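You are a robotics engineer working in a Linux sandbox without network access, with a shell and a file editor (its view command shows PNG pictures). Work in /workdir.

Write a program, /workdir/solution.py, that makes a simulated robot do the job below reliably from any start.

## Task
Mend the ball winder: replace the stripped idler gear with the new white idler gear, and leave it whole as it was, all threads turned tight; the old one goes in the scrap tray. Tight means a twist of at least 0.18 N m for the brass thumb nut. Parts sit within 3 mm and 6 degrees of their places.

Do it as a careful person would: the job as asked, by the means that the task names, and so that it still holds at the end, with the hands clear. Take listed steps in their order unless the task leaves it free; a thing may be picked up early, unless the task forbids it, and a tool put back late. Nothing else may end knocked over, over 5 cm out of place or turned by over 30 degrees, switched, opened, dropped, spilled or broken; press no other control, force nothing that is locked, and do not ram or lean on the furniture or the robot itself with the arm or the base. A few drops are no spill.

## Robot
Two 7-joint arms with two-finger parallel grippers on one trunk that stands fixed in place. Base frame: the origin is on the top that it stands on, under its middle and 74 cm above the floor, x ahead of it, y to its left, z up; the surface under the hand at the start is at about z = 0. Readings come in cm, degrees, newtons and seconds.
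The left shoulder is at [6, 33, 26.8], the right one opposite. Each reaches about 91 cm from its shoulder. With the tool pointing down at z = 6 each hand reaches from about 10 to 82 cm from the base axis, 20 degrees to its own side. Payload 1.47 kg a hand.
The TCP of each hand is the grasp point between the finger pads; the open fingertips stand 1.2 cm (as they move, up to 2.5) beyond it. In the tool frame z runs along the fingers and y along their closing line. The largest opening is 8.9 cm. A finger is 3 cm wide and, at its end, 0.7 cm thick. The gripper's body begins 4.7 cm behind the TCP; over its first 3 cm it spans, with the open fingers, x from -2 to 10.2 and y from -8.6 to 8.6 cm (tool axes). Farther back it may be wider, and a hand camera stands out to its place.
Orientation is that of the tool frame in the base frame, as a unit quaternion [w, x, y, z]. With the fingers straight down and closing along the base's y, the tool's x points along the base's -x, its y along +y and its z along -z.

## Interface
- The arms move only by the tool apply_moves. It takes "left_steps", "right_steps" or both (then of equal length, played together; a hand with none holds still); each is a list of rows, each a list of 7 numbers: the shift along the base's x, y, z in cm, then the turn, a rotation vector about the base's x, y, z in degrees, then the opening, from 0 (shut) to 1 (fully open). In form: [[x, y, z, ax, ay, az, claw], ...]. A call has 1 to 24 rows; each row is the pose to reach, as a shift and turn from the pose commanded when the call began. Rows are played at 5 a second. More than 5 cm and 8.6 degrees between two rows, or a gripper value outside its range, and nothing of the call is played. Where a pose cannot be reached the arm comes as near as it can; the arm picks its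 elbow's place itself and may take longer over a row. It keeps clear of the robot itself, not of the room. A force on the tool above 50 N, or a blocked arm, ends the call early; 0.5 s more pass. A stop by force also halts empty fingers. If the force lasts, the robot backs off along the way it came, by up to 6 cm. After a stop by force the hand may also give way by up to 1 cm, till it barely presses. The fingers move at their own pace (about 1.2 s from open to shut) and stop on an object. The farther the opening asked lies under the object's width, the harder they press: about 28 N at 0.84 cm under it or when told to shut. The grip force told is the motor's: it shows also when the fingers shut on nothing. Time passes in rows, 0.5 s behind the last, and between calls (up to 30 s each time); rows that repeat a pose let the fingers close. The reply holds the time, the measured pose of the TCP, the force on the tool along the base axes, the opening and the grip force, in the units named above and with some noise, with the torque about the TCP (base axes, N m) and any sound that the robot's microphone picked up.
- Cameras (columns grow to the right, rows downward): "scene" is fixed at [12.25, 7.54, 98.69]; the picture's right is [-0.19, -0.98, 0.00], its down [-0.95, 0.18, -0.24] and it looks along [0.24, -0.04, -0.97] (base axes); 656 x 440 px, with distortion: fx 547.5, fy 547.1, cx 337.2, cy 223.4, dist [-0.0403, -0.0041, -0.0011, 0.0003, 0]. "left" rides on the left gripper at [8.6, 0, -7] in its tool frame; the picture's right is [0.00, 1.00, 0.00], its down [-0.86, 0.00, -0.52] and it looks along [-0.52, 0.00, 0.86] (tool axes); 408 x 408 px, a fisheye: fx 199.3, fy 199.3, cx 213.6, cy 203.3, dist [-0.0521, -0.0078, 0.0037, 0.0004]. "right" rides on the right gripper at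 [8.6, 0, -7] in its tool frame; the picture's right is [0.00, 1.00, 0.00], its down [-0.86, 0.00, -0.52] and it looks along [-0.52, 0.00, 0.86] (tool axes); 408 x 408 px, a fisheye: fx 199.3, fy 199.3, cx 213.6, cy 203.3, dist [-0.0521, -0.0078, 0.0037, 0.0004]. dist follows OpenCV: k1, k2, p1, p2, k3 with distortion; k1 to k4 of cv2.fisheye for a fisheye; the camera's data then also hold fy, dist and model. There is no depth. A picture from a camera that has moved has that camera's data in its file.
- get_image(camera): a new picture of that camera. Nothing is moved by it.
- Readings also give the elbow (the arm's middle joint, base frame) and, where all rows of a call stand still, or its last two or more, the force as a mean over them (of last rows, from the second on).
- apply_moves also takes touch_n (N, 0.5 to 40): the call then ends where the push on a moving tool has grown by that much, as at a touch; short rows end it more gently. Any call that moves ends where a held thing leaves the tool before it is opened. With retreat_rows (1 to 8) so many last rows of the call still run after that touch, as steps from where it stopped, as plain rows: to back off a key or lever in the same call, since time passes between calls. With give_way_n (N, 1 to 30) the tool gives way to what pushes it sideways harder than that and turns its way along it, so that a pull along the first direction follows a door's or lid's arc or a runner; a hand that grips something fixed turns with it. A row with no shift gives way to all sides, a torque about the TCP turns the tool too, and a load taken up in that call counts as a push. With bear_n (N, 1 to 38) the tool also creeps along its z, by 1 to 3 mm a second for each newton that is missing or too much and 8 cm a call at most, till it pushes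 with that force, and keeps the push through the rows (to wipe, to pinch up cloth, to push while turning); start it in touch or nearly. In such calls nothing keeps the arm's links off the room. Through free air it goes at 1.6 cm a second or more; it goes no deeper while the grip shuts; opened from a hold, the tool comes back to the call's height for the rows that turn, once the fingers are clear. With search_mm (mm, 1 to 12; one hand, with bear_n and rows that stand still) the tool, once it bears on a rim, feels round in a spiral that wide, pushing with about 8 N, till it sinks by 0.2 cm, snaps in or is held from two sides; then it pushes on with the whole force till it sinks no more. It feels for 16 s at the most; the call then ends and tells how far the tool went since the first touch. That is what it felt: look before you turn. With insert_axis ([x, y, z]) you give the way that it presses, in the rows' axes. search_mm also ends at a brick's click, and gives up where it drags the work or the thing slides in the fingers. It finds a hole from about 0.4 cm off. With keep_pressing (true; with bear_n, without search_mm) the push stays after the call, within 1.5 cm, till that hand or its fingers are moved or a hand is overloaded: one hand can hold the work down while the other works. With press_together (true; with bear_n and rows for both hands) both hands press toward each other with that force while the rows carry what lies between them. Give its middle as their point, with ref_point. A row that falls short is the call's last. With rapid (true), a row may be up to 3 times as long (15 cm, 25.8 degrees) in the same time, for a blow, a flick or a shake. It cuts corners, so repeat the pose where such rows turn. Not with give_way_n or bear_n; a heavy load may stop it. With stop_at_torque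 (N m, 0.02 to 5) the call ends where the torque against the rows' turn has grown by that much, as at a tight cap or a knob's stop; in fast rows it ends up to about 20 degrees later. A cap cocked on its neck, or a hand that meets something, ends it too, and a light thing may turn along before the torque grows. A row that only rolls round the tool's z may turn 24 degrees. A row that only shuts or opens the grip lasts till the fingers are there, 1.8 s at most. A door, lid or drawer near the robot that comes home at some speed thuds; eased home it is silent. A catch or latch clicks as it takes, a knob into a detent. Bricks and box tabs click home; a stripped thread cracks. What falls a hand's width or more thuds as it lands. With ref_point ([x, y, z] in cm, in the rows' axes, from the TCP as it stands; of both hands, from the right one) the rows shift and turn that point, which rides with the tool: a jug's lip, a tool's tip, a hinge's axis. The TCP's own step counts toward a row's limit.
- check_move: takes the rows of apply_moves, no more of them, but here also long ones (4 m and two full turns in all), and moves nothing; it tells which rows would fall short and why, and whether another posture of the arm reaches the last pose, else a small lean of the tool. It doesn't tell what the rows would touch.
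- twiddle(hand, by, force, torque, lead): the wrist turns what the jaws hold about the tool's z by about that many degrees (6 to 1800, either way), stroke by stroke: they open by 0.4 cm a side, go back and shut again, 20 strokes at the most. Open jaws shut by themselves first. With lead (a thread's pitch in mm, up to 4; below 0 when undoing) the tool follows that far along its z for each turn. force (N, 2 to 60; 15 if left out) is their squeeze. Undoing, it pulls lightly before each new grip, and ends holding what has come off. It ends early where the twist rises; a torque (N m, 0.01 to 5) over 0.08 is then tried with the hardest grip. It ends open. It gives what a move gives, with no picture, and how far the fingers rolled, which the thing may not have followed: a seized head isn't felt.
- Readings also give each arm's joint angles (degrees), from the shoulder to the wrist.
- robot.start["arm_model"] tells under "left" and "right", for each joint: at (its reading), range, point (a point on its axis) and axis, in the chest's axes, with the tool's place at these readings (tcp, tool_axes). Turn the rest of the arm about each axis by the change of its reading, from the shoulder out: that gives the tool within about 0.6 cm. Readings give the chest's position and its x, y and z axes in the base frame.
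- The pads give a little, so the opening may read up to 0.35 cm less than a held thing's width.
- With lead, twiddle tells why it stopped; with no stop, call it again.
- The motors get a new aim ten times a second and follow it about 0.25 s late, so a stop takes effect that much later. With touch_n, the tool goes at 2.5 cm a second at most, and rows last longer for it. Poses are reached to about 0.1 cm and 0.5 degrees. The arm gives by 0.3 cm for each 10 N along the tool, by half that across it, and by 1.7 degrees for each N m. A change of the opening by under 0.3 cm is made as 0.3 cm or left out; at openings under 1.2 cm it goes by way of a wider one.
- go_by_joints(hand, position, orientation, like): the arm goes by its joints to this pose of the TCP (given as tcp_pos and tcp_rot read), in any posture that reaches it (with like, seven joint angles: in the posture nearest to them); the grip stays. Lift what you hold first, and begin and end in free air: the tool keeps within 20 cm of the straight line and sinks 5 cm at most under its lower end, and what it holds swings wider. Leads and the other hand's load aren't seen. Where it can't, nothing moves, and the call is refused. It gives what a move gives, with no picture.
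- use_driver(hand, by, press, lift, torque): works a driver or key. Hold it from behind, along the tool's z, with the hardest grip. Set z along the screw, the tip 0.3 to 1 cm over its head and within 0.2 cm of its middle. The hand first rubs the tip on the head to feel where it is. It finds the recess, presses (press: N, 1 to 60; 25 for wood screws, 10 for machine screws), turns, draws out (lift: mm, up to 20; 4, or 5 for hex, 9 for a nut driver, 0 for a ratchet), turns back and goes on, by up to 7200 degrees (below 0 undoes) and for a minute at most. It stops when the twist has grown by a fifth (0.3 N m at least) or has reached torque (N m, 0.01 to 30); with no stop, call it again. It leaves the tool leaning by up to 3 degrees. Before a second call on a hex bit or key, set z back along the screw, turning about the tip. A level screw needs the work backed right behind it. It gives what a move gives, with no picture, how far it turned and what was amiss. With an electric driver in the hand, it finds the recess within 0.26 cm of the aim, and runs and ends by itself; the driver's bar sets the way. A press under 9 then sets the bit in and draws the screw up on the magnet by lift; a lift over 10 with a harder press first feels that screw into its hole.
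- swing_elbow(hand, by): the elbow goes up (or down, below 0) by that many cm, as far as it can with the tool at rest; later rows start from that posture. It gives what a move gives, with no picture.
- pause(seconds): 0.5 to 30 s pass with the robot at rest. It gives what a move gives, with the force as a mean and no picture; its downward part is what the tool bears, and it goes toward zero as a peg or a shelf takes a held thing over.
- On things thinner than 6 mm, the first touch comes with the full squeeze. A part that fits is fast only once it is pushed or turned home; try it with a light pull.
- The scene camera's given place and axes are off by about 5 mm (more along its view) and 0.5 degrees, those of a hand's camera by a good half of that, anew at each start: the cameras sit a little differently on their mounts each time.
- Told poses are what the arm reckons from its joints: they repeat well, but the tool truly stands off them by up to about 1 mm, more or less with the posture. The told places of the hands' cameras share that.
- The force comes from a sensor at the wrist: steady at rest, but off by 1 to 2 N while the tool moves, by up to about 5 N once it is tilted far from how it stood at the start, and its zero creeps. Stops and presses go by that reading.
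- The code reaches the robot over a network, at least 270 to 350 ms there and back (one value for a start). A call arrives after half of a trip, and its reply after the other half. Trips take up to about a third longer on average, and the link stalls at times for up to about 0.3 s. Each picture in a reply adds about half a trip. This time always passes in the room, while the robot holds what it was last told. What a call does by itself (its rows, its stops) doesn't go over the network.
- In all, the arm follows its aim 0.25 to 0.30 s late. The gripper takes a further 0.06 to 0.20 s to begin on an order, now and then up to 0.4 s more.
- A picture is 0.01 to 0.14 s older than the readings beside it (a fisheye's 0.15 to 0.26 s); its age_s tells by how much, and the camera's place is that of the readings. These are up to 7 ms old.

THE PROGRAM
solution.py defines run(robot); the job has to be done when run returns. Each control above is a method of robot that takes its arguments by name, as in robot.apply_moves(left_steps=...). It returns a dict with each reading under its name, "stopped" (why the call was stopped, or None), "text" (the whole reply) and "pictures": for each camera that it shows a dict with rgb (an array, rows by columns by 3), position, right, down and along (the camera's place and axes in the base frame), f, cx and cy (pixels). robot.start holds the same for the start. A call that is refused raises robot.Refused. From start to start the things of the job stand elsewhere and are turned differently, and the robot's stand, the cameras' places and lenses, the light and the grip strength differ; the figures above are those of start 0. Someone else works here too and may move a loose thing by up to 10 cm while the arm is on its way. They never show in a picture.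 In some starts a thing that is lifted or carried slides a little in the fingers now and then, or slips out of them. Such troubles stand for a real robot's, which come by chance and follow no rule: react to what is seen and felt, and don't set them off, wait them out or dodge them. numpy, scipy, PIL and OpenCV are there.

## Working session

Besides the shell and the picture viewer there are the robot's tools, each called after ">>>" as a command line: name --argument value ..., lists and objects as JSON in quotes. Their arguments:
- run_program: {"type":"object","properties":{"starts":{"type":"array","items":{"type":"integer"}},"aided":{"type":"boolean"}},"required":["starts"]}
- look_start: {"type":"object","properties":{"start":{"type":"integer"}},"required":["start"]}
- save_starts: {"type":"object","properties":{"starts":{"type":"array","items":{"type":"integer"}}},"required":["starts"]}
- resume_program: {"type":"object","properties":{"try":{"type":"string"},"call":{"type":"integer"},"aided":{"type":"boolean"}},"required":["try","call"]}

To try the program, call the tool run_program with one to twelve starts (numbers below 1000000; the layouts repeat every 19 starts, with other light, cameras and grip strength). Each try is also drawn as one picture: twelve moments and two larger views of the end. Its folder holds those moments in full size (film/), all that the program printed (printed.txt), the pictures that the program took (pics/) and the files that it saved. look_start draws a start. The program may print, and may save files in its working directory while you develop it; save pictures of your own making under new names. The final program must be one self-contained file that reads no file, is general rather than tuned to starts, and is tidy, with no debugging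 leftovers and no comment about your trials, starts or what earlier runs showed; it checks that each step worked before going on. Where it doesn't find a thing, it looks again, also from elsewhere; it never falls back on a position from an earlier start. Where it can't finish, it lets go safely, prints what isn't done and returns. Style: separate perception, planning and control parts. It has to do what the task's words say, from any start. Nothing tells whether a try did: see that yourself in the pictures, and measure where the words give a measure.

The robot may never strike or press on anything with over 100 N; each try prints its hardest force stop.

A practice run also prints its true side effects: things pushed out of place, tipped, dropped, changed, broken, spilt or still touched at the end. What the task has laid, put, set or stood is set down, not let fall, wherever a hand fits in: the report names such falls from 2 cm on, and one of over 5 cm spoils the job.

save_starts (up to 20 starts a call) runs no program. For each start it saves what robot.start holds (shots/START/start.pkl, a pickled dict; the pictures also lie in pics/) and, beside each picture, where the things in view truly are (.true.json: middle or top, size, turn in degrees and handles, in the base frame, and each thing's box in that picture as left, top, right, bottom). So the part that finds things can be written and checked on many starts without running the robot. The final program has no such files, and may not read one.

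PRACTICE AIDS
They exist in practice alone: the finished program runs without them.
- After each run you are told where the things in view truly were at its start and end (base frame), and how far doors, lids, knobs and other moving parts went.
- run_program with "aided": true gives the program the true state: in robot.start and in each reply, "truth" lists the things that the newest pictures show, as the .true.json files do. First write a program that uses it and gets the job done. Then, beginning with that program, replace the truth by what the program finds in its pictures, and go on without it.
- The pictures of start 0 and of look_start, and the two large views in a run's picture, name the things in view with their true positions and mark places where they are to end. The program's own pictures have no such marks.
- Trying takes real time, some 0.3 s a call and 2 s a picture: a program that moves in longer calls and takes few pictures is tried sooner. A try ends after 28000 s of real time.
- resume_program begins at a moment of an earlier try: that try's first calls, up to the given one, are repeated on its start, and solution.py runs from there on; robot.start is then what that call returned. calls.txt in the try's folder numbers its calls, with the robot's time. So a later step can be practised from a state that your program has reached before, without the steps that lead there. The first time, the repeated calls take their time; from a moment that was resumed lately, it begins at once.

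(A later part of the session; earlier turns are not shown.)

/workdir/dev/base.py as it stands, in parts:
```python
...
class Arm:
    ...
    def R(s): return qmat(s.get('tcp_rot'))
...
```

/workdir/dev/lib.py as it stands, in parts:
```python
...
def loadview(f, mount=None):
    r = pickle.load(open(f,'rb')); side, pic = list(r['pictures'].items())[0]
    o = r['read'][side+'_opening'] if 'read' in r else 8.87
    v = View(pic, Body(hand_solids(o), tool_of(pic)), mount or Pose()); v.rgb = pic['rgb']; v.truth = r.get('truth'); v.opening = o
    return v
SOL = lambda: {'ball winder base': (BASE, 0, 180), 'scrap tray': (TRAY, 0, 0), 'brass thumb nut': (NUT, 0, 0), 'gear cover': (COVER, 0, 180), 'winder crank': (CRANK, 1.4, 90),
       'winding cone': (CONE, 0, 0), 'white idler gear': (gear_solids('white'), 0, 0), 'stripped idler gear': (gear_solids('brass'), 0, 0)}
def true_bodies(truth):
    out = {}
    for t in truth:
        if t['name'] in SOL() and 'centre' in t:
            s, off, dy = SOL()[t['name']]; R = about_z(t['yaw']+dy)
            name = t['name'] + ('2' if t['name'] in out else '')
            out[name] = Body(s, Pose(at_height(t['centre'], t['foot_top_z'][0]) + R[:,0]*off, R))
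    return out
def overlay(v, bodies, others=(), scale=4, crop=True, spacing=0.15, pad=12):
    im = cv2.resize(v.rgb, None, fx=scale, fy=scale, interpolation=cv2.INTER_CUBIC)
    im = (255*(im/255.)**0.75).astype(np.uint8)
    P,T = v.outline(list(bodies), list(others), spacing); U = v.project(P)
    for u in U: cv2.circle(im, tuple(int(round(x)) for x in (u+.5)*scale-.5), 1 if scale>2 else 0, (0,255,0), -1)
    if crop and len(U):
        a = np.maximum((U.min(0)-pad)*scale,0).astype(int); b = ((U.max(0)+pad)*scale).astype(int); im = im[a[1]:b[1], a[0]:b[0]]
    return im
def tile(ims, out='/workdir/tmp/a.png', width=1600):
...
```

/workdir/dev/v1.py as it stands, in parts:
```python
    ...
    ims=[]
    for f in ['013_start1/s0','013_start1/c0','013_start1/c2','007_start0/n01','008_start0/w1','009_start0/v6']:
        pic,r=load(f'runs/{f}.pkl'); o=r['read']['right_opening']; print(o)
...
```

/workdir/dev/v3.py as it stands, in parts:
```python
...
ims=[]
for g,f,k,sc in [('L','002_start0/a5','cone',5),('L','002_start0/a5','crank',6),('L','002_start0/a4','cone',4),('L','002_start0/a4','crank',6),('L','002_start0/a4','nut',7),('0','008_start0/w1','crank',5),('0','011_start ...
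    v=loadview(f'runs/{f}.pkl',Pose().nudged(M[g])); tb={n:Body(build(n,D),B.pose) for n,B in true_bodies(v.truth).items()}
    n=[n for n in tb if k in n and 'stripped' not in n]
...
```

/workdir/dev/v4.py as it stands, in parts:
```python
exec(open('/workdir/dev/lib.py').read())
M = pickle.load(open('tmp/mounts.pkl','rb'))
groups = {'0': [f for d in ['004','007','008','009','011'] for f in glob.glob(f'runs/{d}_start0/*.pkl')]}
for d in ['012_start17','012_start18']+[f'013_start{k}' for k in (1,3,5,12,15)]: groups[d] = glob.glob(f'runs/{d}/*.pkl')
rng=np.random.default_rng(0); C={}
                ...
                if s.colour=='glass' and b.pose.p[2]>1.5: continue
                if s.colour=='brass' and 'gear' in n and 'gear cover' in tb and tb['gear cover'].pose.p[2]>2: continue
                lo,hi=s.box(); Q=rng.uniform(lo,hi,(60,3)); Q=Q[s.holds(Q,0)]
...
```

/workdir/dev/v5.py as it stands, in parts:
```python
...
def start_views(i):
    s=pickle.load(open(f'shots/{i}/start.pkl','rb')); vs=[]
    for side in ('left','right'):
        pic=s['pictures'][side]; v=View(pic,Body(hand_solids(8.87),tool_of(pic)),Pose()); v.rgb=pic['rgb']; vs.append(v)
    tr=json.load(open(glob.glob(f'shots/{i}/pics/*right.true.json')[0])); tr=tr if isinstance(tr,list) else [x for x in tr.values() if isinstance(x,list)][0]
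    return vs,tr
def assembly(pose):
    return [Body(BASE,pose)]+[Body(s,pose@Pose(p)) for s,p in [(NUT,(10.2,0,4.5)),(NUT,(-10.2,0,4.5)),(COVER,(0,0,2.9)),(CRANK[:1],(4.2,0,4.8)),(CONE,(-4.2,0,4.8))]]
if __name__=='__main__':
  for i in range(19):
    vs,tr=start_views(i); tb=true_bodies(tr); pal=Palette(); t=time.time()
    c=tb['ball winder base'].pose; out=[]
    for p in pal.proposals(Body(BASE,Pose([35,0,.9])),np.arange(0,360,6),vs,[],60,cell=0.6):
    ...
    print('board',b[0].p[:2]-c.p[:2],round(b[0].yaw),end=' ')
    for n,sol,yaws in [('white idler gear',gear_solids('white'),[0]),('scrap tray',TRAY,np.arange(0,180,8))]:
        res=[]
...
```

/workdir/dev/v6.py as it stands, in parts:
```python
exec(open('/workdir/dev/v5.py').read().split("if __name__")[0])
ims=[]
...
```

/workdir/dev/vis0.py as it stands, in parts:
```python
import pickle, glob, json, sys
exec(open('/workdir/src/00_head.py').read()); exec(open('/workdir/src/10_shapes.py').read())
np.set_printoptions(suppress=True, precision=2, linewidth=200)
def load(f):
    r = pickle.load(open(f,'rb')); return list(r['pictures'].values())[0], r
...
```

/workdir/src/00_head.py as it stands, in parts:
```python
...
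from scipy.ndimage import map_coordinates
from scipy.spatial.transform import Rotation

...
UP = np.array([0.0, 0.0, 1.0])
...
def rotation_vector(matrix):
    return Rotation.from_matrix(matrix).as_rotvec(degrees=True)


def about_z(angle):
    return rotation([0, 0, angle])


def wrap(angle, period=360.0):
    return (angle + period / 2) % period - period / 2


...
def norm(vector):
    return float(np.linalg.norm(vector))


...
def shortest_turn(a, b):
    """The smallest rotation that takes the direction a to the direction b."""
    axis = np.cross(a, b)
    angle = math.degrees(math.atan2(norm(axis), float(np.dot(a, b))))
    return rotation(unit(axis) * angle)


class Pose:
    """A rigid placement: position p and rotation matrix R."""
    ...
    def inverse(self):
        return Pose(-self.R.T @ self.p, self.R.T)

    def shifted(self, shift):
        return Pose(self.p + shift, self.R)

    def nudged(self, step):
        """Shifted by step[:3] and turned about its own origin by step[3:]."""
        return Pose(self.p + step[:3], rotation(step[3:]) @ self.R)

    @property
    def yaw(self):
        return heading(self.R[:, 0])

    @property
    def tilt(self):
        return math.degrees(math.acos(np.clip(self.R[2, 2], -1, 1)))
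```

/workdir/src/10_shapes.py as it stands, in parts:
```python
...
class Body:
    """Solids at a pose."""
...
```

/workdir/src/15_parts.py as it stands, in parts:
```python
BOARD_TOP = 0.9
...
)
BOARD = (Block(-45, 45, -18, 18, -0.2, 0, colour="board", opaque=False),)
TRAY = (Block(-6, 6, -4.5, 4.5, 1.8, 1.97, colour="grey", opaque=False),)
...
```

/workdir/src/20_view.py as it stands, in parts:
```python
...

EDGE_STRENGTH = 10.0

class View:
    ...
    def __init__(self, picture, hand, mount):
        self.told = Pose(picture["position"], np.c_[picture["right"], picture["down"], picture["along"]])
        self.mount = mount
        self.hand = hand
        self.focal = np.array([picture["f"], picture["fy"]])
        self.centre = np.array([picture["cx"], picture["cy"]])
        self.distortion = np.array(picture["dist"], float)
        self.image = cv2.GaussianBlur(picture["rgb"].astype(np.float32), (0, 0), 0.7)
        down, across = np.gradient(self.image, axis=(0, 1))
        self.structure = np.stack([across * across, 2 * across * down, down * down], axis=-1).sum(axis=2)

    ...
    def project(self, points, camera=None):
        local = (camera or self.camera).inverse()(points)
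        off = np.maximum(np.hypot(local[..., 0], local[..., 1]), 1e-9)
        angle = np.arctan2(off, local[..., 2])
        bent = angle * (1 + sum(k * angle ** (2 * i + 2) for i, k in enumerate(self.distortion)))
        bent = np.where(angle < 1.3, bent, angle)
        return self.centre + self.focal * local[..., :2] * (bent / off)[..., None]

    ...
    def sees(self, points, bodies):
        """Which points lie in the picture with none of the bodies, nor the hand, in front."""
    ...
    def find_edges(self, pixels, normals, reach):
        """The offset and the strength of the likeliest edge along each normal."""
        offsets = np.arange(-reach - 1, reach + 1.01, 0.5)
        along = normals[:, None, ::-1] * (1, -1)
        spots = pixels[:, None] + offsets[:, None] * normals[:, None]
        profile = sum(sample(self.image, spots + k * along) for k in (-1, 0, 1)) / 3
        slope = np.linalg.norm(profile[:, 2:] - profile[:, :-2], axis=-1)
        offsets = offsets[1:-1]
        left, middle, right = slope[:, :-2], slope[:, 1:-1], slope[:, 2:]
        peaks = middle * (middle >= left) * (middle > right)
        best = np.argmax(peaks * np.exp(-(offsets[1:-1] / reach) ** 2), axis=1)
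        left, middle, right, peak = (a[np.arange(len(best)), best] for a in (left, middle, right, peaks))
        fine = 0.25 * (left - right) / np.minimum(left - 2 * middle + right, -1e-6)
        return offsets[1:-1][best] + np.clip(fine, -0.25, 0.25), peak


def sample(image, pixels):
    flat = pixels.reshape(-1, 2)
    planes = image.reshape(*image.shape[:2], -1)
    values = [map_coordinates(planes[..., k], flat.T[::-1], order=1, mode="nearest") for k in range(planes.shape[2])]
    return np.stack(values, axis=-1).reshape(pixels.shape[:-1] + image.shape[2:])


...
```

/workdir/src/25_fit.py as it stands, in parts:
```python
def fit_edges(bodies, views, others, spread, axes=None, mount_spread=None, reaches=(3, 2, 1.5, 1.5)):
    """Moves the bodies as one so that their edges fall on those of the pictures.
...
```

View /workdir/tmp/a.png

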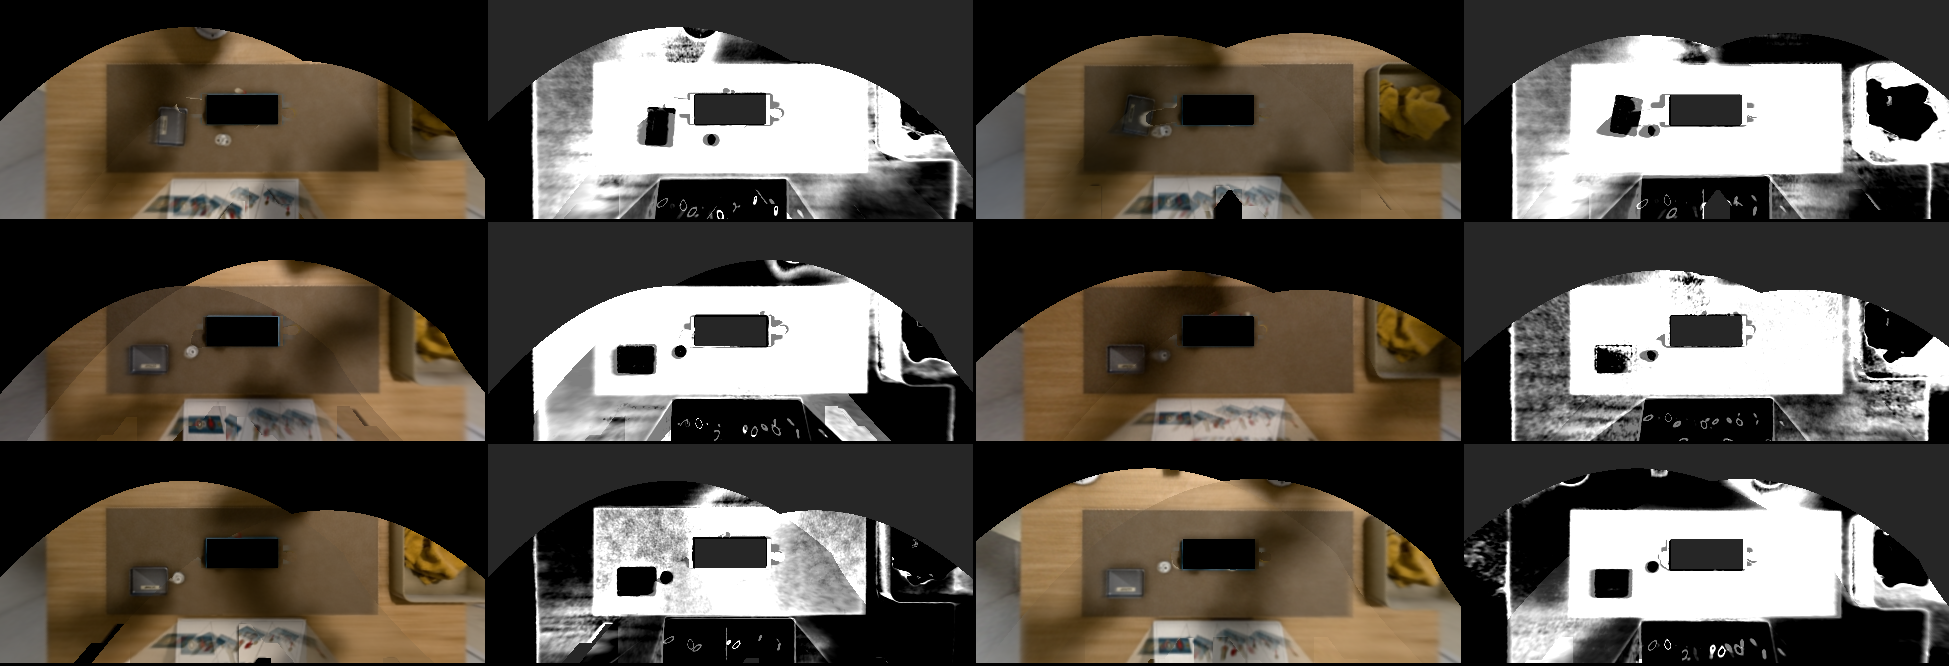

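```bash
cd /workdir; python3 - <<'E'
s=open('src/30_find.py').read()
a=s.index('# -----'); 
first=s[:a]
open('src/25_fit.py','a').write(first)
s=open('src/20_view.py').read()
s=s.replace('''        down, across = np''','''        self.board_colour = np.array([105.0, 85.0, 60.0])
        down, across = np''')
open('src/20_view.py','w').write(s)
s=open('src/15_parts.py').read().replace('colour="board", ','')
open('src/15_parts.py','w').write(s)
s=open('src/00_head.py').read().replace('from scipy.spatial','from scipy.optimize import least_squares\nfrom scipy.spatial'); open('src/00_head.py','w').write(s)
E
cat >> src/25_fit.py <<'E'
def calibrate(bodies, views):
    """Finds the camera's true place on its mount and the pose of the bodies from several sides."""
    points = bodies[0].pose.inverse()(np.concatenate([body.cloud()[::40] for body in bodies]))
    seen = []
    for view in views:
        pose = align(bodies, [view], [], [span(1.4, 0.2), span(1.4, 0.2), [0], [0], [0], span(4, 2)])
        pose = align(moved_together(bodies, pose), [view], [],
                     [span(0.3, 0.1), span(0.3, 0.1), span(0.9, 0.3), [0], [0], span(1, 0.5)])
        pose = fit_edges(moved_together(bodies, pose), [view], [], [0.5, 0.5, 0.5, 0.7, 0.7, 1])
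        seen.append(view.project(pose(points)))

    def unpack(state):
        return pose.nudged(np.r_[state[:2], BOARD_TOP - pose.p[2], 0, 0, 0]).upright(state[2]), Pose().nudged(state[3:])

    def misses(state):
        placed, mount = unpack(state)
        return np.concatenate([(view.project(placed(points), view.told @ mount) - pixels).ravel()
                               for view, pixels in zip(views, seen)] + [state[3:] / MOUNT_SPREAD])

    placed, mount = unpack(least_squares(misses, np.zeros(9)).x)
    for view in views:
        view.mount = mount
    return fit_edges(moved_together(bodies, placed), views, [], [0.3, 0.3, 0, 0, 0, 1], mount_spread=MOUNT_SPREAD)


E
sed -i 's/^EDGE_STRENGTH = 10.0/EDGE_STRENGTH = 10.0\nMOUNT_SPREAD = np.array([0.3, 0.3, 0.4, 0.4, 0.4, 0.4])/' src/20_view.py
python3 - <<'E'
s=open('/workdir/src/00_head.py').read()
s=s.replace('''    @property
    def yaw''','''    def upright(self, turn=0.0):
        """Stood level at the same place, and turned about the vertical."""
        return Pose(self.p, about_z(turn) @ shortest_turn(self.R[:, 2], UP) @ self.R)

    @property
    def yaw''')
open('/workdir/src/00_head.py','w').write(s)
E
cat > src/30_find.py <<'E'
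# ----------------------------------------------------------------------------
# Perception: finding things by their colour
# ----------------------------------------------------------------------------

def ramp(value, zero, one):
    return np.clip((value - zero) / (one - zero), 0, 1)


def likeness(view, points, colour):
    """From 0 to 1: how well the points show the colour, judged against the brown board."""
    ratio = np.log(sample(view.image, view.project(points)) + 8) - np.log(view.board_colour + 8)
    red, yellow, light = ratio[:, 0] - ratio[:, 1], ratio[:, 1] - ratio[:, 2], ratio.mean(axis=1)
    if colour == "blue":
        return ramp(red, -0.18, -0.3) * ramp(yellow, -0.15, -0.3)
    if colour == "red":
        return ramp(red, 0.2, 0.4) * ramp(yellow, 0.6, 0.35)
    if colour == "brass":
        return ramp(yellow + 0.6 * light, 0.2, 0.45) * ramp(yellow, 0.15, 0.35) * ramp(red, 0.4, 0.25)
    return ramp(red, -0.03, -0.09) * ramp(red, -0.4, -0.28)


def coloured(body, colour):
    return Body(tuple(solid for solid in body.solids if solid.colour == colour), body.pose)


def colour_match(bodies, views, others):
    """How well the coloured solids of the bodies show in their colours."""
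    shares = []
    for body in bodies:
        hiding = [*others, *(other for other in bodies if other is not body)]
        for colour in sorted({solid.colour for solid in body.solids} - {""}):
            points = coloured(body, colour).cloud()
            points = points[::1 + len(points) // 200]
            values = np.concatenate([likeness(view, points[view.sees(points, hiding)], colour) for view in views])
            if len(values):
                shares.append(values.mean())
    return float(np.mean(shares)) if shares else 0.0


def proposals(body, yaws, views, others, radius, allowed=None, cell=1 / 3, count=5):
    """Poses near the body's where a patch of its colour and outline stands out."""
    colour = next(solid.colour for solid in body.solids if solid.colour)
    cloud = coloured(body, colour).cloud() - body.pose.p
    half = round((np.hypot(*cloud[:, :2].T).max() + 1.5) / cell)
    ticks = span(round(radius / cell) + half, 1) * cell
    x, y = np.meshgrid(ticks, ticks, indexing="ij")
    level = np.percentile(cloud[:, 2], 25 if np.ptp(cloud[:, 2]) > 6 else 60)
    points = body.pose.p + np.c_[x.ravel(), y.ravel(), np.full(x.size, level)]
    total, weight = np.full(x.size, 0.0015), np.full(x.size, 0.01)
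    for view in views:
        seen = view.sees(points, others)
        total[seen] += likeness(view, points[seen], colour)
        weight += seen
    top_view = (total / weight).reshape(x.shape).astype(np.float32)
    responses = np.stack([cv2.filter2D(top_view, -1, footprint(cloud @ about_z(yaw).T, half, cell)) for yaw in yaws])
    responses[:, np.hypot(x, y) > radius] = -1
    if allowed:
        responses[:, ~allowed(points).reshape(x.shape)] = -1
    found = []
    while len(found) < count and responses.max() > 0.12:
        turn, i, j = np.unravel_index(np.argmax(responses), responses.shape)
        found.append(Pose(body.pose.p + (ticks[i], ticks[j], 0), about_z(yaws[turn]) @ body.pose.R))
        alike = np.abs(wrap(np.array(yaws) - yaws[turn])) < 50
        responses[alike[:, None, None] & (np.hypot(x - ticks[i], y - ticks[j]) < 0.5 * half * cell)] = -1
    return found


def footprint(cloud, half, cell):
    """A filter that weighs the inside of an outline against a band round it."""
    inside = np.zeros((2 * half + 1, 2 * half + 1), np.uint8)
    inside[tuple(np.round(cloud[:, :2] / cell).astype(int).T + half)] = 1
    inside = cv2.morphologyEx(inside, cv2.MORPH_CLOSE, np.ones((3, 3), np.uint8))
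    band = cv2.dilate(inside, np.ones((3, 3), np.uint8), iterations=3) - inside
    return (inside / inside.sum() - 0.7 * band / band.sum()).astype(np.float32)


E
cat > dev/v7.py <<'E'
exec(open('/workdir/dev/v5.py').read().split("if __name__")[0])
M = pickle.load(open('tmp/mounts.pkl','rb')); rng=np.random.default_rng(1); M2={}
for d in ['012_start17','012_start18']+[f'013_start{k}' for k in (1,3,5,12,15)]:
    vs=[loadview(f'runs/{d}/s{k}.pkl') for k in range(3)]; c=true_bodies(vs[0].truth)['ball winder base'].pose; t=time.time()
    p=calibrate(assembly(c.nudged(np.r_[rng.uniform(-.6,.6,2),0,0,0,rng.uniform(-3,3)])),vs); m=vs[0].mount; M2[d]=(m.p,m.R)
    print(d,(p.p-c.p),round(p.yaw-c.yaw,2),np.r_[m.p,rotation_vector(m.R)]-M[d],round(time.time()-t,1),edge_match(assembly(p),vs,[]))
    b=align([Body(BOARD,p)],start_views(int(d.split('start')[1]))[0],assembly(p),[span(9,.3),span(12,.4),[0],[0],[0],[0]]); print('   board',b.p-c.p,round(time.time()-t,1))
    for f,n in [('c0','winding cone'),('c1','winding cone'),('c2','winding cone'),('c3','winding cone'),('k0','winder crank'),('k1','winder crank'),('k2','winder crank'),('k3','winder crank'),('w0','white idler gear'),('w1','white idler gear'),('w2','white idler gear'),('w3','white idler gear')]:
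        if not os.path.exists(f'runs/{d}/{f}.pkl'): continue
        v=loadview(f'runs/{d}/{f}.pkl',m); tb=true_bodies(v.truth)
        if n not in tb: continue
        B=tb[n]; others=[b for k,b in tb.items() if k!=n]; A=v.hand.pose.R; yaw=5 if 'crank' in n else 0
        if f[1] in '01':
            q=align([B.at(B.pose.shifted([.4,-.3,0]))],[v],others,[span(.8,.1),span(.8,.1),[0],[0],[0],span(yaw,2.5)])
            q=fit_edges([B.at(q)],[v],others,[.3,.3,0,0,0,yaw])
        else:
            q=align([B.at(B.pose.shifted(A@[.2,0,-.3]))],[v],[],[span(.6,.1),[0],span(.8,.2),[0],span(12,3),[0]],A)
            q=fit_edges([B.at(q)],[v],[],[.3,.1,.3,0.5,4,yaw],A)
        e=np.r_[A.T@(q.p-B.pose.p),A.T@rotation_vector(q.R@B.pose.R.T)]
        print(f'   {f} {e[:3]} {np.round(e[3:],1)} m={edge_match([B.at(q)],[v],others)[0]:.2f} c={colour_match([B.at(q)],[v],others):.2f}',end='\n' if f[1] in '13' else '')
pickle.dump(M2,open('tmp/mounts2.pkl','wb'))
E
python3 dev/v7.py
```

```text
012_start17 [-0.09 -0.12  0.  ] -0.03 [-0.09  0.11  0.08  0.1   0.2  -0.06] 1.1 (0.7889299074407489, 2713)
   board [ 2.31 -0.12  0.  ] 1.7
   c0 [-0.11 -0.07  0.  ] [0. 0. 0.] m=0.84 c=0.99   c1 [-0.14 -0.08 -0.  ] [0. 0. 0.] m=0.91 c=0.85
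   c2 [-0.15 -0.04 -0.02] [0. 0. 0.] m=0.83 c=0.78   c3 [-0.14 -0.12  0.02] [-0.   0.1 -0. ] m=0.78 c=0.58
   k0 [-0.04  0.14  0.  ] [0.  0.  0.4] m=0.87 c=0.85   k1 [-0.11  0.09 -0.  ] [-0.   0.   0.1] m=0.73 c=0.84
   k2 [-0.05  0.12  0.01] [0.  0.9 0.1] m=0.66 c=0.82   k3 [-0.04  0.11 -0.07] [ 0.   1.5 -0.5] m=0.48 c=0.88
   w0 [-0.08 -0.12  0.  ] [-0.  0.  0.] m=0.90 c=0.98   w1 [-0.1  -0.07  0.  ] [ 0. -0.  0.] m=0.66 c=0.94
   w2 [-0.15 -0.1  -0.08] [-0.1 -2.6  0. ] m=0.69 c=0.85   w3 [-0.22 -0.07  0.1 ] [-0.  -2.8 -0. ] m=0.65 c=0.53
012_start18 [0.13 0.2  0.  ] 0.27 [ 0.11 -0.14 -0.06  0.09  0.08 -0.15] 0.8 (0.7885129856934349, 2702)
   board [4.33 0.6  0.  ] 1.1
   c0 [ 0.2   0.14 -0.  ] [0. 0. 0.] m=0.82 c=0.83   c1 [0.19 0.13 0.  ] [0. 0. 0.] m=0.91 c=0.60
   c2 [0.29 0.17 0.05] [0.1 0.9 0. ] m=0.80 c=0.55   c3 [0.3  0.07 0.11] [0.1 1.1 0. ] m=0.78 c=0.49
   k0 [ 0.06 -0.2  -0.  ] [-0.   0.  -0.2] m=0.83 c=0.70   k1 [ 0.11 -0.15  0.  ] [-0.   0.   0.4] m=0.73 c=0.85
   k2 [-0.06 -0.18  0.41] [ 0.   3.9 -1.8] m=0.50 c=0.93   k3 [-0.38 -0.02 -1.06] [-0.1 15.1  0.9] m=0.41 c=0.71
   w0 [0.24 0.1  0.  ] [-0. -0.  0.] m=0.84 c=0.95   w1 [ 0.22  0.16 -0.  ] [-0.  0.  0.] m=0.80 c=0.70
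   w2 [0.18 0.13 0.11] [0.1 0.4 0. ] m=0.81 c=0.61   w3 [0.17 0.07 0.04] [ 0.1 -1.1  0. ] m=0.68 c=0.30
013_start1 [ 0.07 -0.09  0.  ] -0.19 [ 0.11 -0.06  0.04 -0.26 -0.11  0.08] 1.0 (0.8261429508634087, 2713)
   board [ 3.37 -0.49  0.  ] 1.5
   c0 [-0.13  0.06  0.  ] [0. 0. 0.] m=0.88 c=0.99   c1 [-0.09  0.11  0.  ] [0. 0. 0.] m=0.90 c=0.86
   c2 [-0.06  0.03 -0.05] [-0. -0. -0.] m=0.85 c=0.86   c3 [-0.11  0.09  0.03] [-0.1 -0.1  0. ] m=0.88 c=0.84
   k0 [ 0.03  0.09 -0.  ] [0. 0. 1.] m=0.81 c=0.66   k1 [0.12 0.07 0.  ] [-0.  -0.   0.2] m=0.75 c=0.85
   k2 [0.06 0.1  0.07] [0.  0.5 0.2] m=0.67 c=0.87   k3 [-0.39  0.05 -0.93] [ 0.1 13.  -0.2] m=0.32 c=0.67
   w0 [-0.07  0.05  0.  ] [-0. -0. -0.] m=0.86 c=0.99   w1 [-0.05  0.07  0.  ] [-0.  0. -0.] m=0.70 c=0.94
   w2 [-0.01  0.06 -0.11] [-0. -2. -0.] m=0.67 c=0.84   w3 [ 0.1   0.1  -0.11] [0.1 0.  0. ] m=0.77 c=0.64
013_start3 [-0.13 -0.04  0.  ] -0.0 [-0.12 -0.02  0.01 -0.24  0.06  0.05] 0.8 (0.826297212685463, 2711)
   board [ 2.87 -0.04  0.  ] 1.3
   c0 [-0.04 -0.14 -0.  ] [0. 0. 0.] m=0.90 c=0.97   c1 [-0.04 -0.09 -0.  ] [0. 0. 0.] m=0.93 c=0.85
   c2 [ 0.04 -0.14  0.01] [-0.1  0.1  0. ] m=0.80 c=0.85   c3 [ 0.03 -0.16  0.11] [-0.1  0.3 -0. ] m=0.86 c=0.83
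   k0 [-0.17  0.09 -0.  ] [0.  0.  0.6] m=0.81 c=0.71   k1 [-0.12  0.05 -0.  ] [-0.  -0.   0.3] m=0.76 c=0.85
   k2 [-0.17  0.06  0.01] [0.  0.9 0.1] m=0.73 c=0.83   k3 [-0.06  0.03 -0.08] [ 0.   2.3 -0.2] m=0.62 c=0.89
   w0 [-0.06 -0.15 -0.  ] [ 0. -0.  0.] m=0.90 c=0.98   w1 [-0.01 -0.08 -0.  ] [ 0. -0.  0.] m=0.72 c=0.89
   w2 [ 0.03 -0.14 -0.09] [-0.1 -1.7  0. ] m=0.78 c=0.81   w3 [-0.15 -0.14 -0.01] [-0.2 -3.   0. ] m=0.73 c=0.62
013_start5 [-0.18  0.05  0.  ] 0.16 [-0.19 -0.01 -0.05 -0.    0.07 -0.03] 1.0 (0.8099635416191608, 2700)
   board [ 2.82 -0.35  0.  ] 1.6
   c0 [ 0.07 -0.19  0.  ] [0. 0. 0.] m=0.84 c=0.98   c1 [ 0.03 -0.19  0.  ] [0. 0. 0.] m=0.90 c=0.81
   c2 [ 0.07 -0.14  0.  ] [-0.1  0.4 -0. ] m=0.84 c=0.76   c3 [ 0.07 -0.18  0.02] [-0.2  0.6 -0. ] m=0.84 c=0.69
   k0 [-0.18 -0.03 -0.  ] [-0.   0.   0.4] m=0.79 c=0.69   k1 [-0.19 -0.06  0.  ] [ 0.  -0.   0.2] m=0.75 c=0.85
   k2 [-0.24 -0.04  0.09] [ 0.  -0.7  0.1] m=0.63 c=0.87   k3 [-0.14  0.   -0.09] [-0.   1.5  0.4] m=0.60 c=0.88
   w0 [ 0.12 -0.21  0.  ] [0. 0. 0.] m=0.89 c=0.99   w1 [ 0.04 -0.18 -0.  ] [0. 0. 0.] m=0.73 c=0.86
   w2 [ 0.05  0.   -0.16] [  0.  -13.8  -0. ] m=0.46 c=0.66   w3 [ 0.52 -0.01  0.28] [ -0.  -12.3  -0. ] m=0.43 c=0.46
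013_start12 [0.03 0.15 0.  ] -0.15 [ 0.   -0.13 -0.02 -0.1  -0.07  0.34] 1.0 (0.8228508701841811, 2699)
   board [ 3.33 -0.65  0.  ] 1.4
   c0 [0.12 0.04 0.  ] [0. 0. 0.] m=0.91 c=0.24   c1 [0.15 0.03 0.  ] [0. 0. 0.] m=0.91 c=0.15
   c2 [ 0.07 -0.03  0.06] [-0.1  0.1 -0. ] m=0.86 c=0.09   c3 [ 0.13 -0.07  0.07] [-0.   0.1  0. ] m=0.82 c=0.19
   k0 [-0.01 -0.13  0.  ] [0.  0.  0.2] m=0.87 c=0.82   k1 [ 0.06 -0.12  0.  ] [-0.  -0.   0.1] m=0.77 c=0.88
   k2 [-0.   -0.07  0.03] [0.  0.3 0.3] m=0.66 c=0.86   k3 [ 0.11 -0.05  0.05] [-0.   2.1  0.4] m=0.68 c=0.88
   w0 [ 0.16  0.04 -0.  ] [0. 0. 0.] m=0.89 c=0.78   w1 [0.18 0.   0.  ] [0. 0. 0.] m=0.77 c=0.37
   w2 [0.08 0.   0.03] [-0.  -2.6 -0. ] m=0.78 c=0.24   w3 [ 0.22 -0.03 -0.07] [ 0.   1.3 -0. ] m=0.73 c=0.21
013_start15 [ 0.06 -0.01  0.  ] -0.34 [ 0.11 -0.13 -0.01 -0.29 -0.17  0.26] 1.2 (0.8201054502591256, 2722)
   board [3.96 0.39 0.  ] 1.8
   c0 [ 0.02  0.07 -0.  ] [0. 0. 0.] m=0.86 c=1.00   c1 [ 0.01  0.09 -0.  ] [0. 0. 0.] m=0.92 c=0.95
   c2 [ 0.02  0.12 -0.04] [ 0.1 -0.1 -0. ] m=0.81 c=0.92   c3 [-0.02  0.11  0.05] [ 0.  -0.1 -0. ] m=0.83 c=0.89
   k0 [ 0.04  0.03 -0.  ] [0.  0.  0.9] m=0.80 c=0.68   k1 [ 0.11 -0.01  0.  ] [-0.   0.   0.7] m=0.73 c=0.85
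   k2 [0.07 0.01 0.1 ] [ 0.  -0.2  0.4] m=0.69 c=0.88   k3 [ 0.02 -0.02  0.12] [-0.  -0.6  0.8] m=0.63 c=0.88
   w0 [ 0.02  0.07 -0.  ] [0. 0. 0.] m=0.87 c=1.00   w1 [0.01 0.08 0.  ] [-0.  0. -0.] m=0.69 c=0.98
   w2 [ 0.21  0.12 -0.15] [ 0.1 -0.8 -0. ] m=0.76 c=0.98   w3 [ 0.25  0.06 -0.22] [ 0.   0.2 -0. ] m=0.76 c=0.93
```

```bash
cd /workdir; grep -h "rel" runs/012_start1[78]/printed.txt runs/013_start{1,3,5,12,15}/printed.txt | awk '$0 !~ /tilt 0 /' | cut -c1-120; cat > dev/v8.py <<'E'
exec(open('/workdir/dev/v5.py').read().split("if __name__")[0])
M = pickle.load(open('tmp/mounts2.pkl','rb')); ims=[]
for d in M:
    m=Pose(*M[d]); ys=[]
    for f,n in [('c2','winding cone'),('c3','winding cone'),('k2','winder crank'),('k3','winder crank'),('w2','white idler gear'),('w3','white idler gear')]:
        v=loadview(f'runs/{d}/{f}.pkl',m); tb=true_bodies(v.truth); B=tb[n]; A=v.hand.pose.R; yaw=5 if 'crank' in n else 0
        q=align([B],[v],[],[span(.6,.1),span(.2,.1),span(.8,.2),[0],span(12,3),[0]],A)
        q=fit_edges([B.at(q)],[v],[],[.3,.2,.3,0.5,4,yaw],A)
        ys.append((v.hand.pose.inverse()@q).p[1])
        if f in ('k3','w3'): ims.append(overlay(v,[B.at(q)],scale=3,spacing=.25))
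    print(d,np.array(ys))
tile(ims)
E
python3 dev/v8.py
```

```text
white idler gear 2 rel [-0.08 -0.05 -1.82] tilt 1 op 3.4 
white idler gear 3 rel [-0.03 -0.02 -1.8 ] tilt 1 op 3.4 
white idler gear 3 rel [-0.03  0.04 -1.67] tilt 1 op 3.48 
012_start17 [-0.01 -0.01 -0.01 -0.   -0.   -0.02]
012_start18 [ 0.   -0.    0.01  0.   -0.    0.  ]
013_start1 [ 0.    0.02 -0.   -0.05  0.02  0.01]
013_start3 [-0.   -0.    0.   -0.01 -0.02 -0.03]
013_start5 [ 0.01  0.01 -0.01 -0.02  0.   -0.  ]
013_start12 [-0.01 -0.02 -0.   -0.01  0.   -0.  ]
013_start15 [0.01 0.02 0.01 0.01 0.01 0.  ]
```

View /workdir/tmp/a.png

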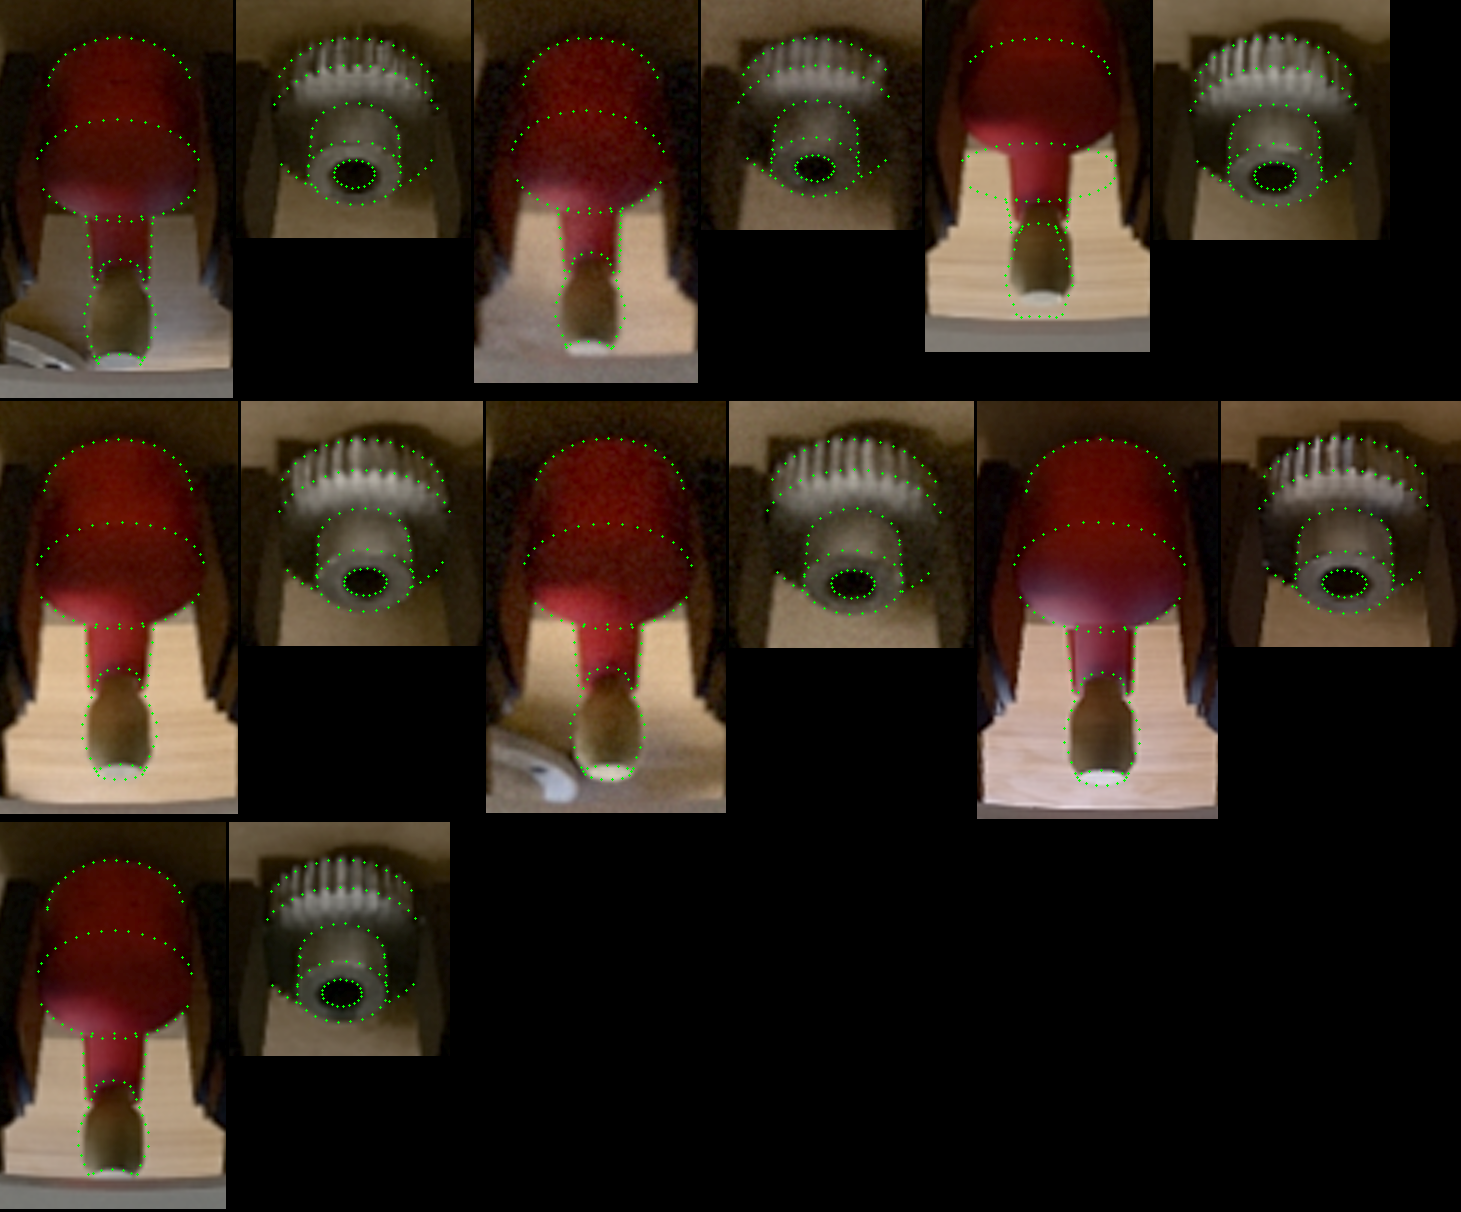

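```bash
cd /workdir; python3 - <<'E'
s=open('src/20_view.py').read()
s=s.replace('''        down, across = np.gradient(self.image, axis=(0, 1))''','''        self.relief = (TOE + 100) * np.log(self.image + TOE)
        down, across = np.gradient(self.relief, axis=(0, 1))''')
s=s.replace("profile = sum(sample(self.image,","profile = sum(sample(self.relief,")
s=s.replace("EDGE_STRENGTH = 10.0\n","EDGE_STRENGTH = 10.0\nTOE = 30.0\n")
open('src/20_view.py','w').write(s)
s=open('src/25_fit.py').read()
s=s.replace("def align(bodies, views, others, steps, axes=None):","def align(bodies, views, others, steps, axes=None, doubt=0.001):")
s=s.replace('''    """Tries the steps (shift and turn, in the given axes) and returns the pose whose edges suit best."""''','''    """Tries the steps (shifts and turns in the given axes) and returns the pose whose edges suit best.

    doubt is the share of its score that a pose loses for each cm, or each 10 degrees, of its step.
    """''')
s=s.replace("np.argmax(score - 1e-3 * np.abs(steps).sum(axis=1))","np.argmax(score * (1 - doubt * np.linalg.norm(steps * (1, 1, 1, 0.1, 0.1, 0.1), axis=1)))")
open('src/25_fit.py','w').write(s)
E
cat > dev/v9.py <<'E'
exec(open('/workdir/dev/v5.py').read().split("if __name__")[0])
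M = pickle.load(open('tmp/mounts2.pkl','rb')); M0=pickle.load(open('tmp/mounts.pkl','rb'))['0']
cases=[(f'{d}/{f}',Pose(*M[d]),n) for d in M for f,n in [('c2','winding cone'),('c3','winding cone'),('k2','winder crank'),('k3','winder crank'),('w2','white idler gear'),('w3','white idler gear')]]
cases+=[(f,Pose().nudged(M0),n) for f,n in [('007_start0/n01','nut'),('007_start0/n11','nut'),('007_start0/v3','gear cover'),('007_start0/v4','gear cover'),('009_start0/v6','gear cover'),('008_start0/i2','stripped idler gear'),('008_start0/i3','stripped idler gear')]]
for TOE,EDGE_STRENGTH,doubt in eval(sys.argv[1]):
    rng=np.random.default_rng(0); E={}
    for f,m,n in cases:
        v=loadview(f'runs/{f}.pkl',m); tb=true_bodies(v.truth); A=v.hand.pose.R; yaw=5 if 'crank' in n or 'cover' in n else 0
        B=min((b for k,b in tb.items() if n in k),key=lambda b:norm(b.pose.p-v.hand.pose.p))
        g=v.hand.pose.inverse()@B.pose; g.p[:2]=0; B=B.at(v.hand.pose@g)
        for k in range(4):
            st=np.zeros(6) if k==0 else np.r_[A@[rng.uniform(-.2,.2),0,rng.uniform(-.5,0)],A@[0,rng.uniform(-6,6),0]]
            q=align([B.at(B.pose.nudged(st))],[v],[],[span(.6,.1),[0],span(.8,.2),[0],span(10,2),[0]],A,doubt)
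            q=fit_edges([B.at(q)],[v],[],[.3,.05,.3,0.3,4,yaw/2],A)
            E.setdefault(n,[]).append(np.r_[(A.T@(q.p-B.pose.p))[[0,2]],(A.T@rotation_vector(q.R@B.pose.R.T))[1]])
    print('==',TOE,EDGE_STRENGTH,doubt)
    for n,e in E.items(): e=np.array(e); print(f'{n:22s}',np.median(e,0),np.std(e,0),np.abs(e).max(0))
E
python3 dev/v9.py "[(3000,10,.001),(30,10,.001),(30,10,.1),(30,6,.1),(10,10,.1)]"
```

```text
== 3000 10 0.001
winding cone           [-0.03  0.02  0.06] [0.09 0.08 0.7 ] [0.26 0.17 2.38]
winder crank           [-0.    0.04  0.55] [0.12 0.1  1.68] [0.24 0.19 5.15]
white idler gear       [ 0.09 -0.09 -1.14] [0.1  0.08 1.6 ] [0.25 0.25 4.  ]
nut                    [-0.22  0.06  0.05] [0.07 0.04 1.11] [0.34 0.12 1.96]
gear cover             [-0.23 -0.07 -0.51] [0.17 0.04 0.48] [0.34 0.14 1.71]
stripped idler gear    [ 0.05 -0.1   1.01] [0.02 0.05 0.94] [0.09 0.21 2.46]
== 30 10 0.001
winding cone           [ 0.06 -0.02  0.11] [0.12 0.09 0.89] [0.25 0.24 3.1 ]
winder crank           [-0.11  0.1   0.2 ] [0.15 0.12 2.16] [0.36 0.39 5.8 ]
white idler gear       [ 0.19 -0.16 -0.03] [0.09 0.08 1.7 ] [0.36 0.35 3.96]
nut                    [-0.32  0.16  0.49] [0.09 0.06 1.35] [0.52 0.31 2.5 ]
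gear cover             [-0.23 -0.07 -0.52] [0.18 0.04 0.49] [0.34 0.13 1.71]
stripped idler gear    [ 0.07 -0.1   1.01] [0.05 0.04 1.36] [0.19 0.19 3.92]
== 30 10 0.1
winding cone           [ 0.04 -0.02  0.1 ] [0.11 0.12 1.22] [0.25 0.4  5.01]
winder crank           [-0.05  0.09  0.23] [0.13 0.11 1.89] [0.31 0.46 5.41]
white idler gear       [ 0.16 -0.14 -0.07] [0.1  0.09 2.2 ] [0.37 0.35 5.36]
nut                    [-0.28  0.09  0.34] [0.13 0.1  2.14] [0.46 0.25 4.06]
gear cover             [-0.23 -0.08 -0.59] [0.13 0.05 0.46] [0.51 0.22 1.71]
stripped idler gear    [ 0.02 -0.08  0.09] [0.06 0.05 1.36] [0.09 0.17 2.56]
== 30 6 0.1
winding cone           [ 0.04 -0.01  0.1 ] [0.11 0.12 1.16] [0.26 0.4  4.99]
winder crank           [-0.04  0.08  0.22] [0.13 0.11 1.84] [0.33 0.46 5.67]
white idler gear       [ 0.16 -0.14 -0.05] [0.1  0.09 2.43] [0.37 0.33 6.15]
nut                    [-0.31  0.13  0.03] [0.12 0.09 2.  ] [0.47 0.26 4.06]
gear cover             [-0.23 -0.08 -0.55] [0.15 0.05 0.46] [0.62 0.19 1.7 ]
stripped idler gear    [ 0.02 -0.09  0.09] [0.08 0.05 1.66] [0.2  0.17 2.68]
== 10 10 0.1
winding cone           [ 0.05 -0.03  0.09] [0.11 0.13 1.19] [0.23 0.43 4.99]
winder crank           [-0.04  0.09  0.32] [0.15 0.12 1.84] [0.37 0.48 5.44]
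white idler gear       [ 0.2  -0.15 -0.05] [0.1  0.1  2.46] [0.39 0.45 6.15]
nut                    [-0.3   0.09  0.34] [0.12 0.11 2.13] [0.48 0.31 4.01]
gear cover             [-0.23 -0.09 -0.6 ] [0.17 0.05 0.46] [0.52 0.23 1.71]
stripped idler gear    [ 0.03 -0.06  0.07] [0.06 0.07 1.36] [0.09 0.17 2.62]
```

```bash
cd /workdir; python3 - <<'E'
s=open('src/20_view.py').read()
s=s.replace('''        self.relief = (TOE + 100) * np.log(self.image + TOE)
''','''        light = cv2.GaussianBlur(self.image.mean(axis=2), (0, 0), 8)
        self.relief = self.image * ((TOE + 100) / (TOE + light))[..., None]
''')
open('src/20_view.py','w').write(s)
E
python3 dev/v9.py "[(30,10,.001),(30,10,.1)]"; grep -h "rel" runs/01[23]_start1/printed.txt | cut -c1-150; grep -o "'heard[^']*'" -rh runs/*/printed.txt | sort | uniq -c; python3 - <<'E'
import pickle
s=pickle.load(open('/workdir/shots/1/start.pkl','rb'))
print([k for k in s]); m=s['arm_model']; print(m['right']); print(m['left']['joints'][6] if 'joints' in m['left'] else m['left'])
E
```

```text
== 30 10 0.001
winding cone           [-0.01  0.01  0.07] [0.09 0.07 0.56] [0.27 0.19 1.49]
winder crank           [-0.04  0.04  0.76] [0.12 0.12 1.33] [0.29 0.37 5.18]
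white idler gear       [ 0.13 -0.13 -0.64] [0.1  0.08 1.87] [0.28 0.25 4.81]
nut                    [-0.23  0.06  0.04] [0.07 0.04 1.11] [0.35 0.13 1.95]
gear cover             [-0.23 -0.08 -0.62] [0.1  0.04 0.48] [0.34 0.14 1.71]
stripped idler gear    [ 0.04 -0.11  0.54] [0.02 0.06 0.92] [0.08 0.24 2.53]
== 30 10 0.1
winding cone           [-0.02 -0.    0.05] [0.1  0.15 1.05] [0.27 0.52 2.84]
winder crank           [-0.01  0.02  0.53] [0.1  0.09 1.37] [0.24 0.31 4.75]
white idler gear       [ 0.11 -0.11 -0.09] [0.11 0.08 2.33] [0.33 0.28 5.47]
nut                    [-0.18  0.03  0.31] [0.1  0.06 2.13] [0.34 0.11 4.04]
gear cover             [-0.23 -0.09 -0.64] [0.1  0.04 0.48] [0.34 0.14 1.71]
stripped idler gear    [ 0.02 -0.1   0.13] [0.07 0.06 1.7 ] [0.14 0.22 2.72]
    s.rel(p-s.p, w, **kw)
  File "solution.py", line 43, in rel
winding cone 2 rel [ 0.06 -0.06 -2.92] tilt 0 op 3.46 heard: pop
winding cone 3 rel [ 0.01 -0.01 -3.3 ] tilt 0 op 3.39 
winder crank 2 rel [-1.38  0.   -0.47] tilt 0 op 3.18 heard: pop
winder crank 3 rel [-1.41  0.05 -0.57] tilt 0 op 3.18 
white idler gear 2 rel [ 0.04  0.01 -1.59] tilt 0 op 3.43 
white idler gear 3 rel [-0.03 -0.07 -1.63] tilt 0 op 3.43 
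['stopped', 'text', 'clock', 'left_tcp_pos', 'left_tcp_rot', 'left_force', 'left_wrist_torque', 'left_opening', 'left_grasp_force', 'left_joint angles', 'left_elbow', 'right_tcp_pos', 'right_tcp_rot', 'right_force', 'right_wrist_torque', 'right_opening', 'right_grasp_force', 'right_joint angles', 'right_elbow', 'chest position', 'chest axes', 'pictures', 'arm_model']
{'at': [-55.24, -34.75, 24.02, 128.31, 13.54, 84.19, 143.44], 'range': [[-175.0, 175.0], [-116.0, 118.0], [-175.0, 175.0], [-3.0, 181.0], [-175.0, 175.0], [-95.0, 178.0], [-175.0, 175.0]], 'point': [[6.0, -33.0, 0.0], [6.0, -33.0, 0.0], [-3.52, -19.28, 24.08], [0.48, -21.3, 26.81], [29.55, -40.57, 30.86], [29.55, -40.57, 30.86], [35.67, -45.09, 21.16]], 'axis': [[0.0, 0.0, 1.0], [0.8216, 0.5701, 0.0], [-0.325, 0.4683, 0.8216], [0.5597, 0.7956, -0.232], [0.7996, -0.592, -0.1008], [0.5951, 0.8037, 0.001], [0.0009, 0.0005, -1.0]], 'slides': [False, False, False, False, False, False, False], 'tcp': [35.68, -45.08, 6.18], 'tool_axes': [[-1.0, -0.0007, -0.0009], [-0.0007, 1.0, 0.0005], [0.0009, 0.0005, -1.0]]}
{'at': [43.34, 1.87, 4.01, 96.94, -0.09, 81.17, -132.5], 'range': [[-175.0, 175.0], [-116.0, 118.0], [-175.0, 175.0], [-3.0, 181.0], [-175.0, 175.0], [-95.0, 178.0], [-175.0, 175.0]], 'point': [[6.0, 33.0, 0.0], [6.0, 33.0, 0.0], [6.7, 32.34, 29.29], [10.25, 28.48, 29.12], [33.99, 2.72, 31.53], [33.99, 2.72, 31.53], [39.14, -2.88, 21.83]], 'axis': [[0.0, 0.0, -1.0], [0.6863, 0.7273, 0.0], [-0.0238, 0.0224, -0.9995], [0.7355, 0.6775, -0.0023], [-0.6693, 0.7271, 0.1531], [0.7357, 0.6774, -0.0008], [0.0003, 0.0009, 1.0]], 'slides': [False, False, False, False, False, False, False], 'tcp': [39.13, -2.89, 6.85], 'tool_axes': [[-1.0, -0.0025, 0.0003], [-0.0025, 1.0, -0.0009], [-0.0003, -0.0009, -1.0]]}
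```

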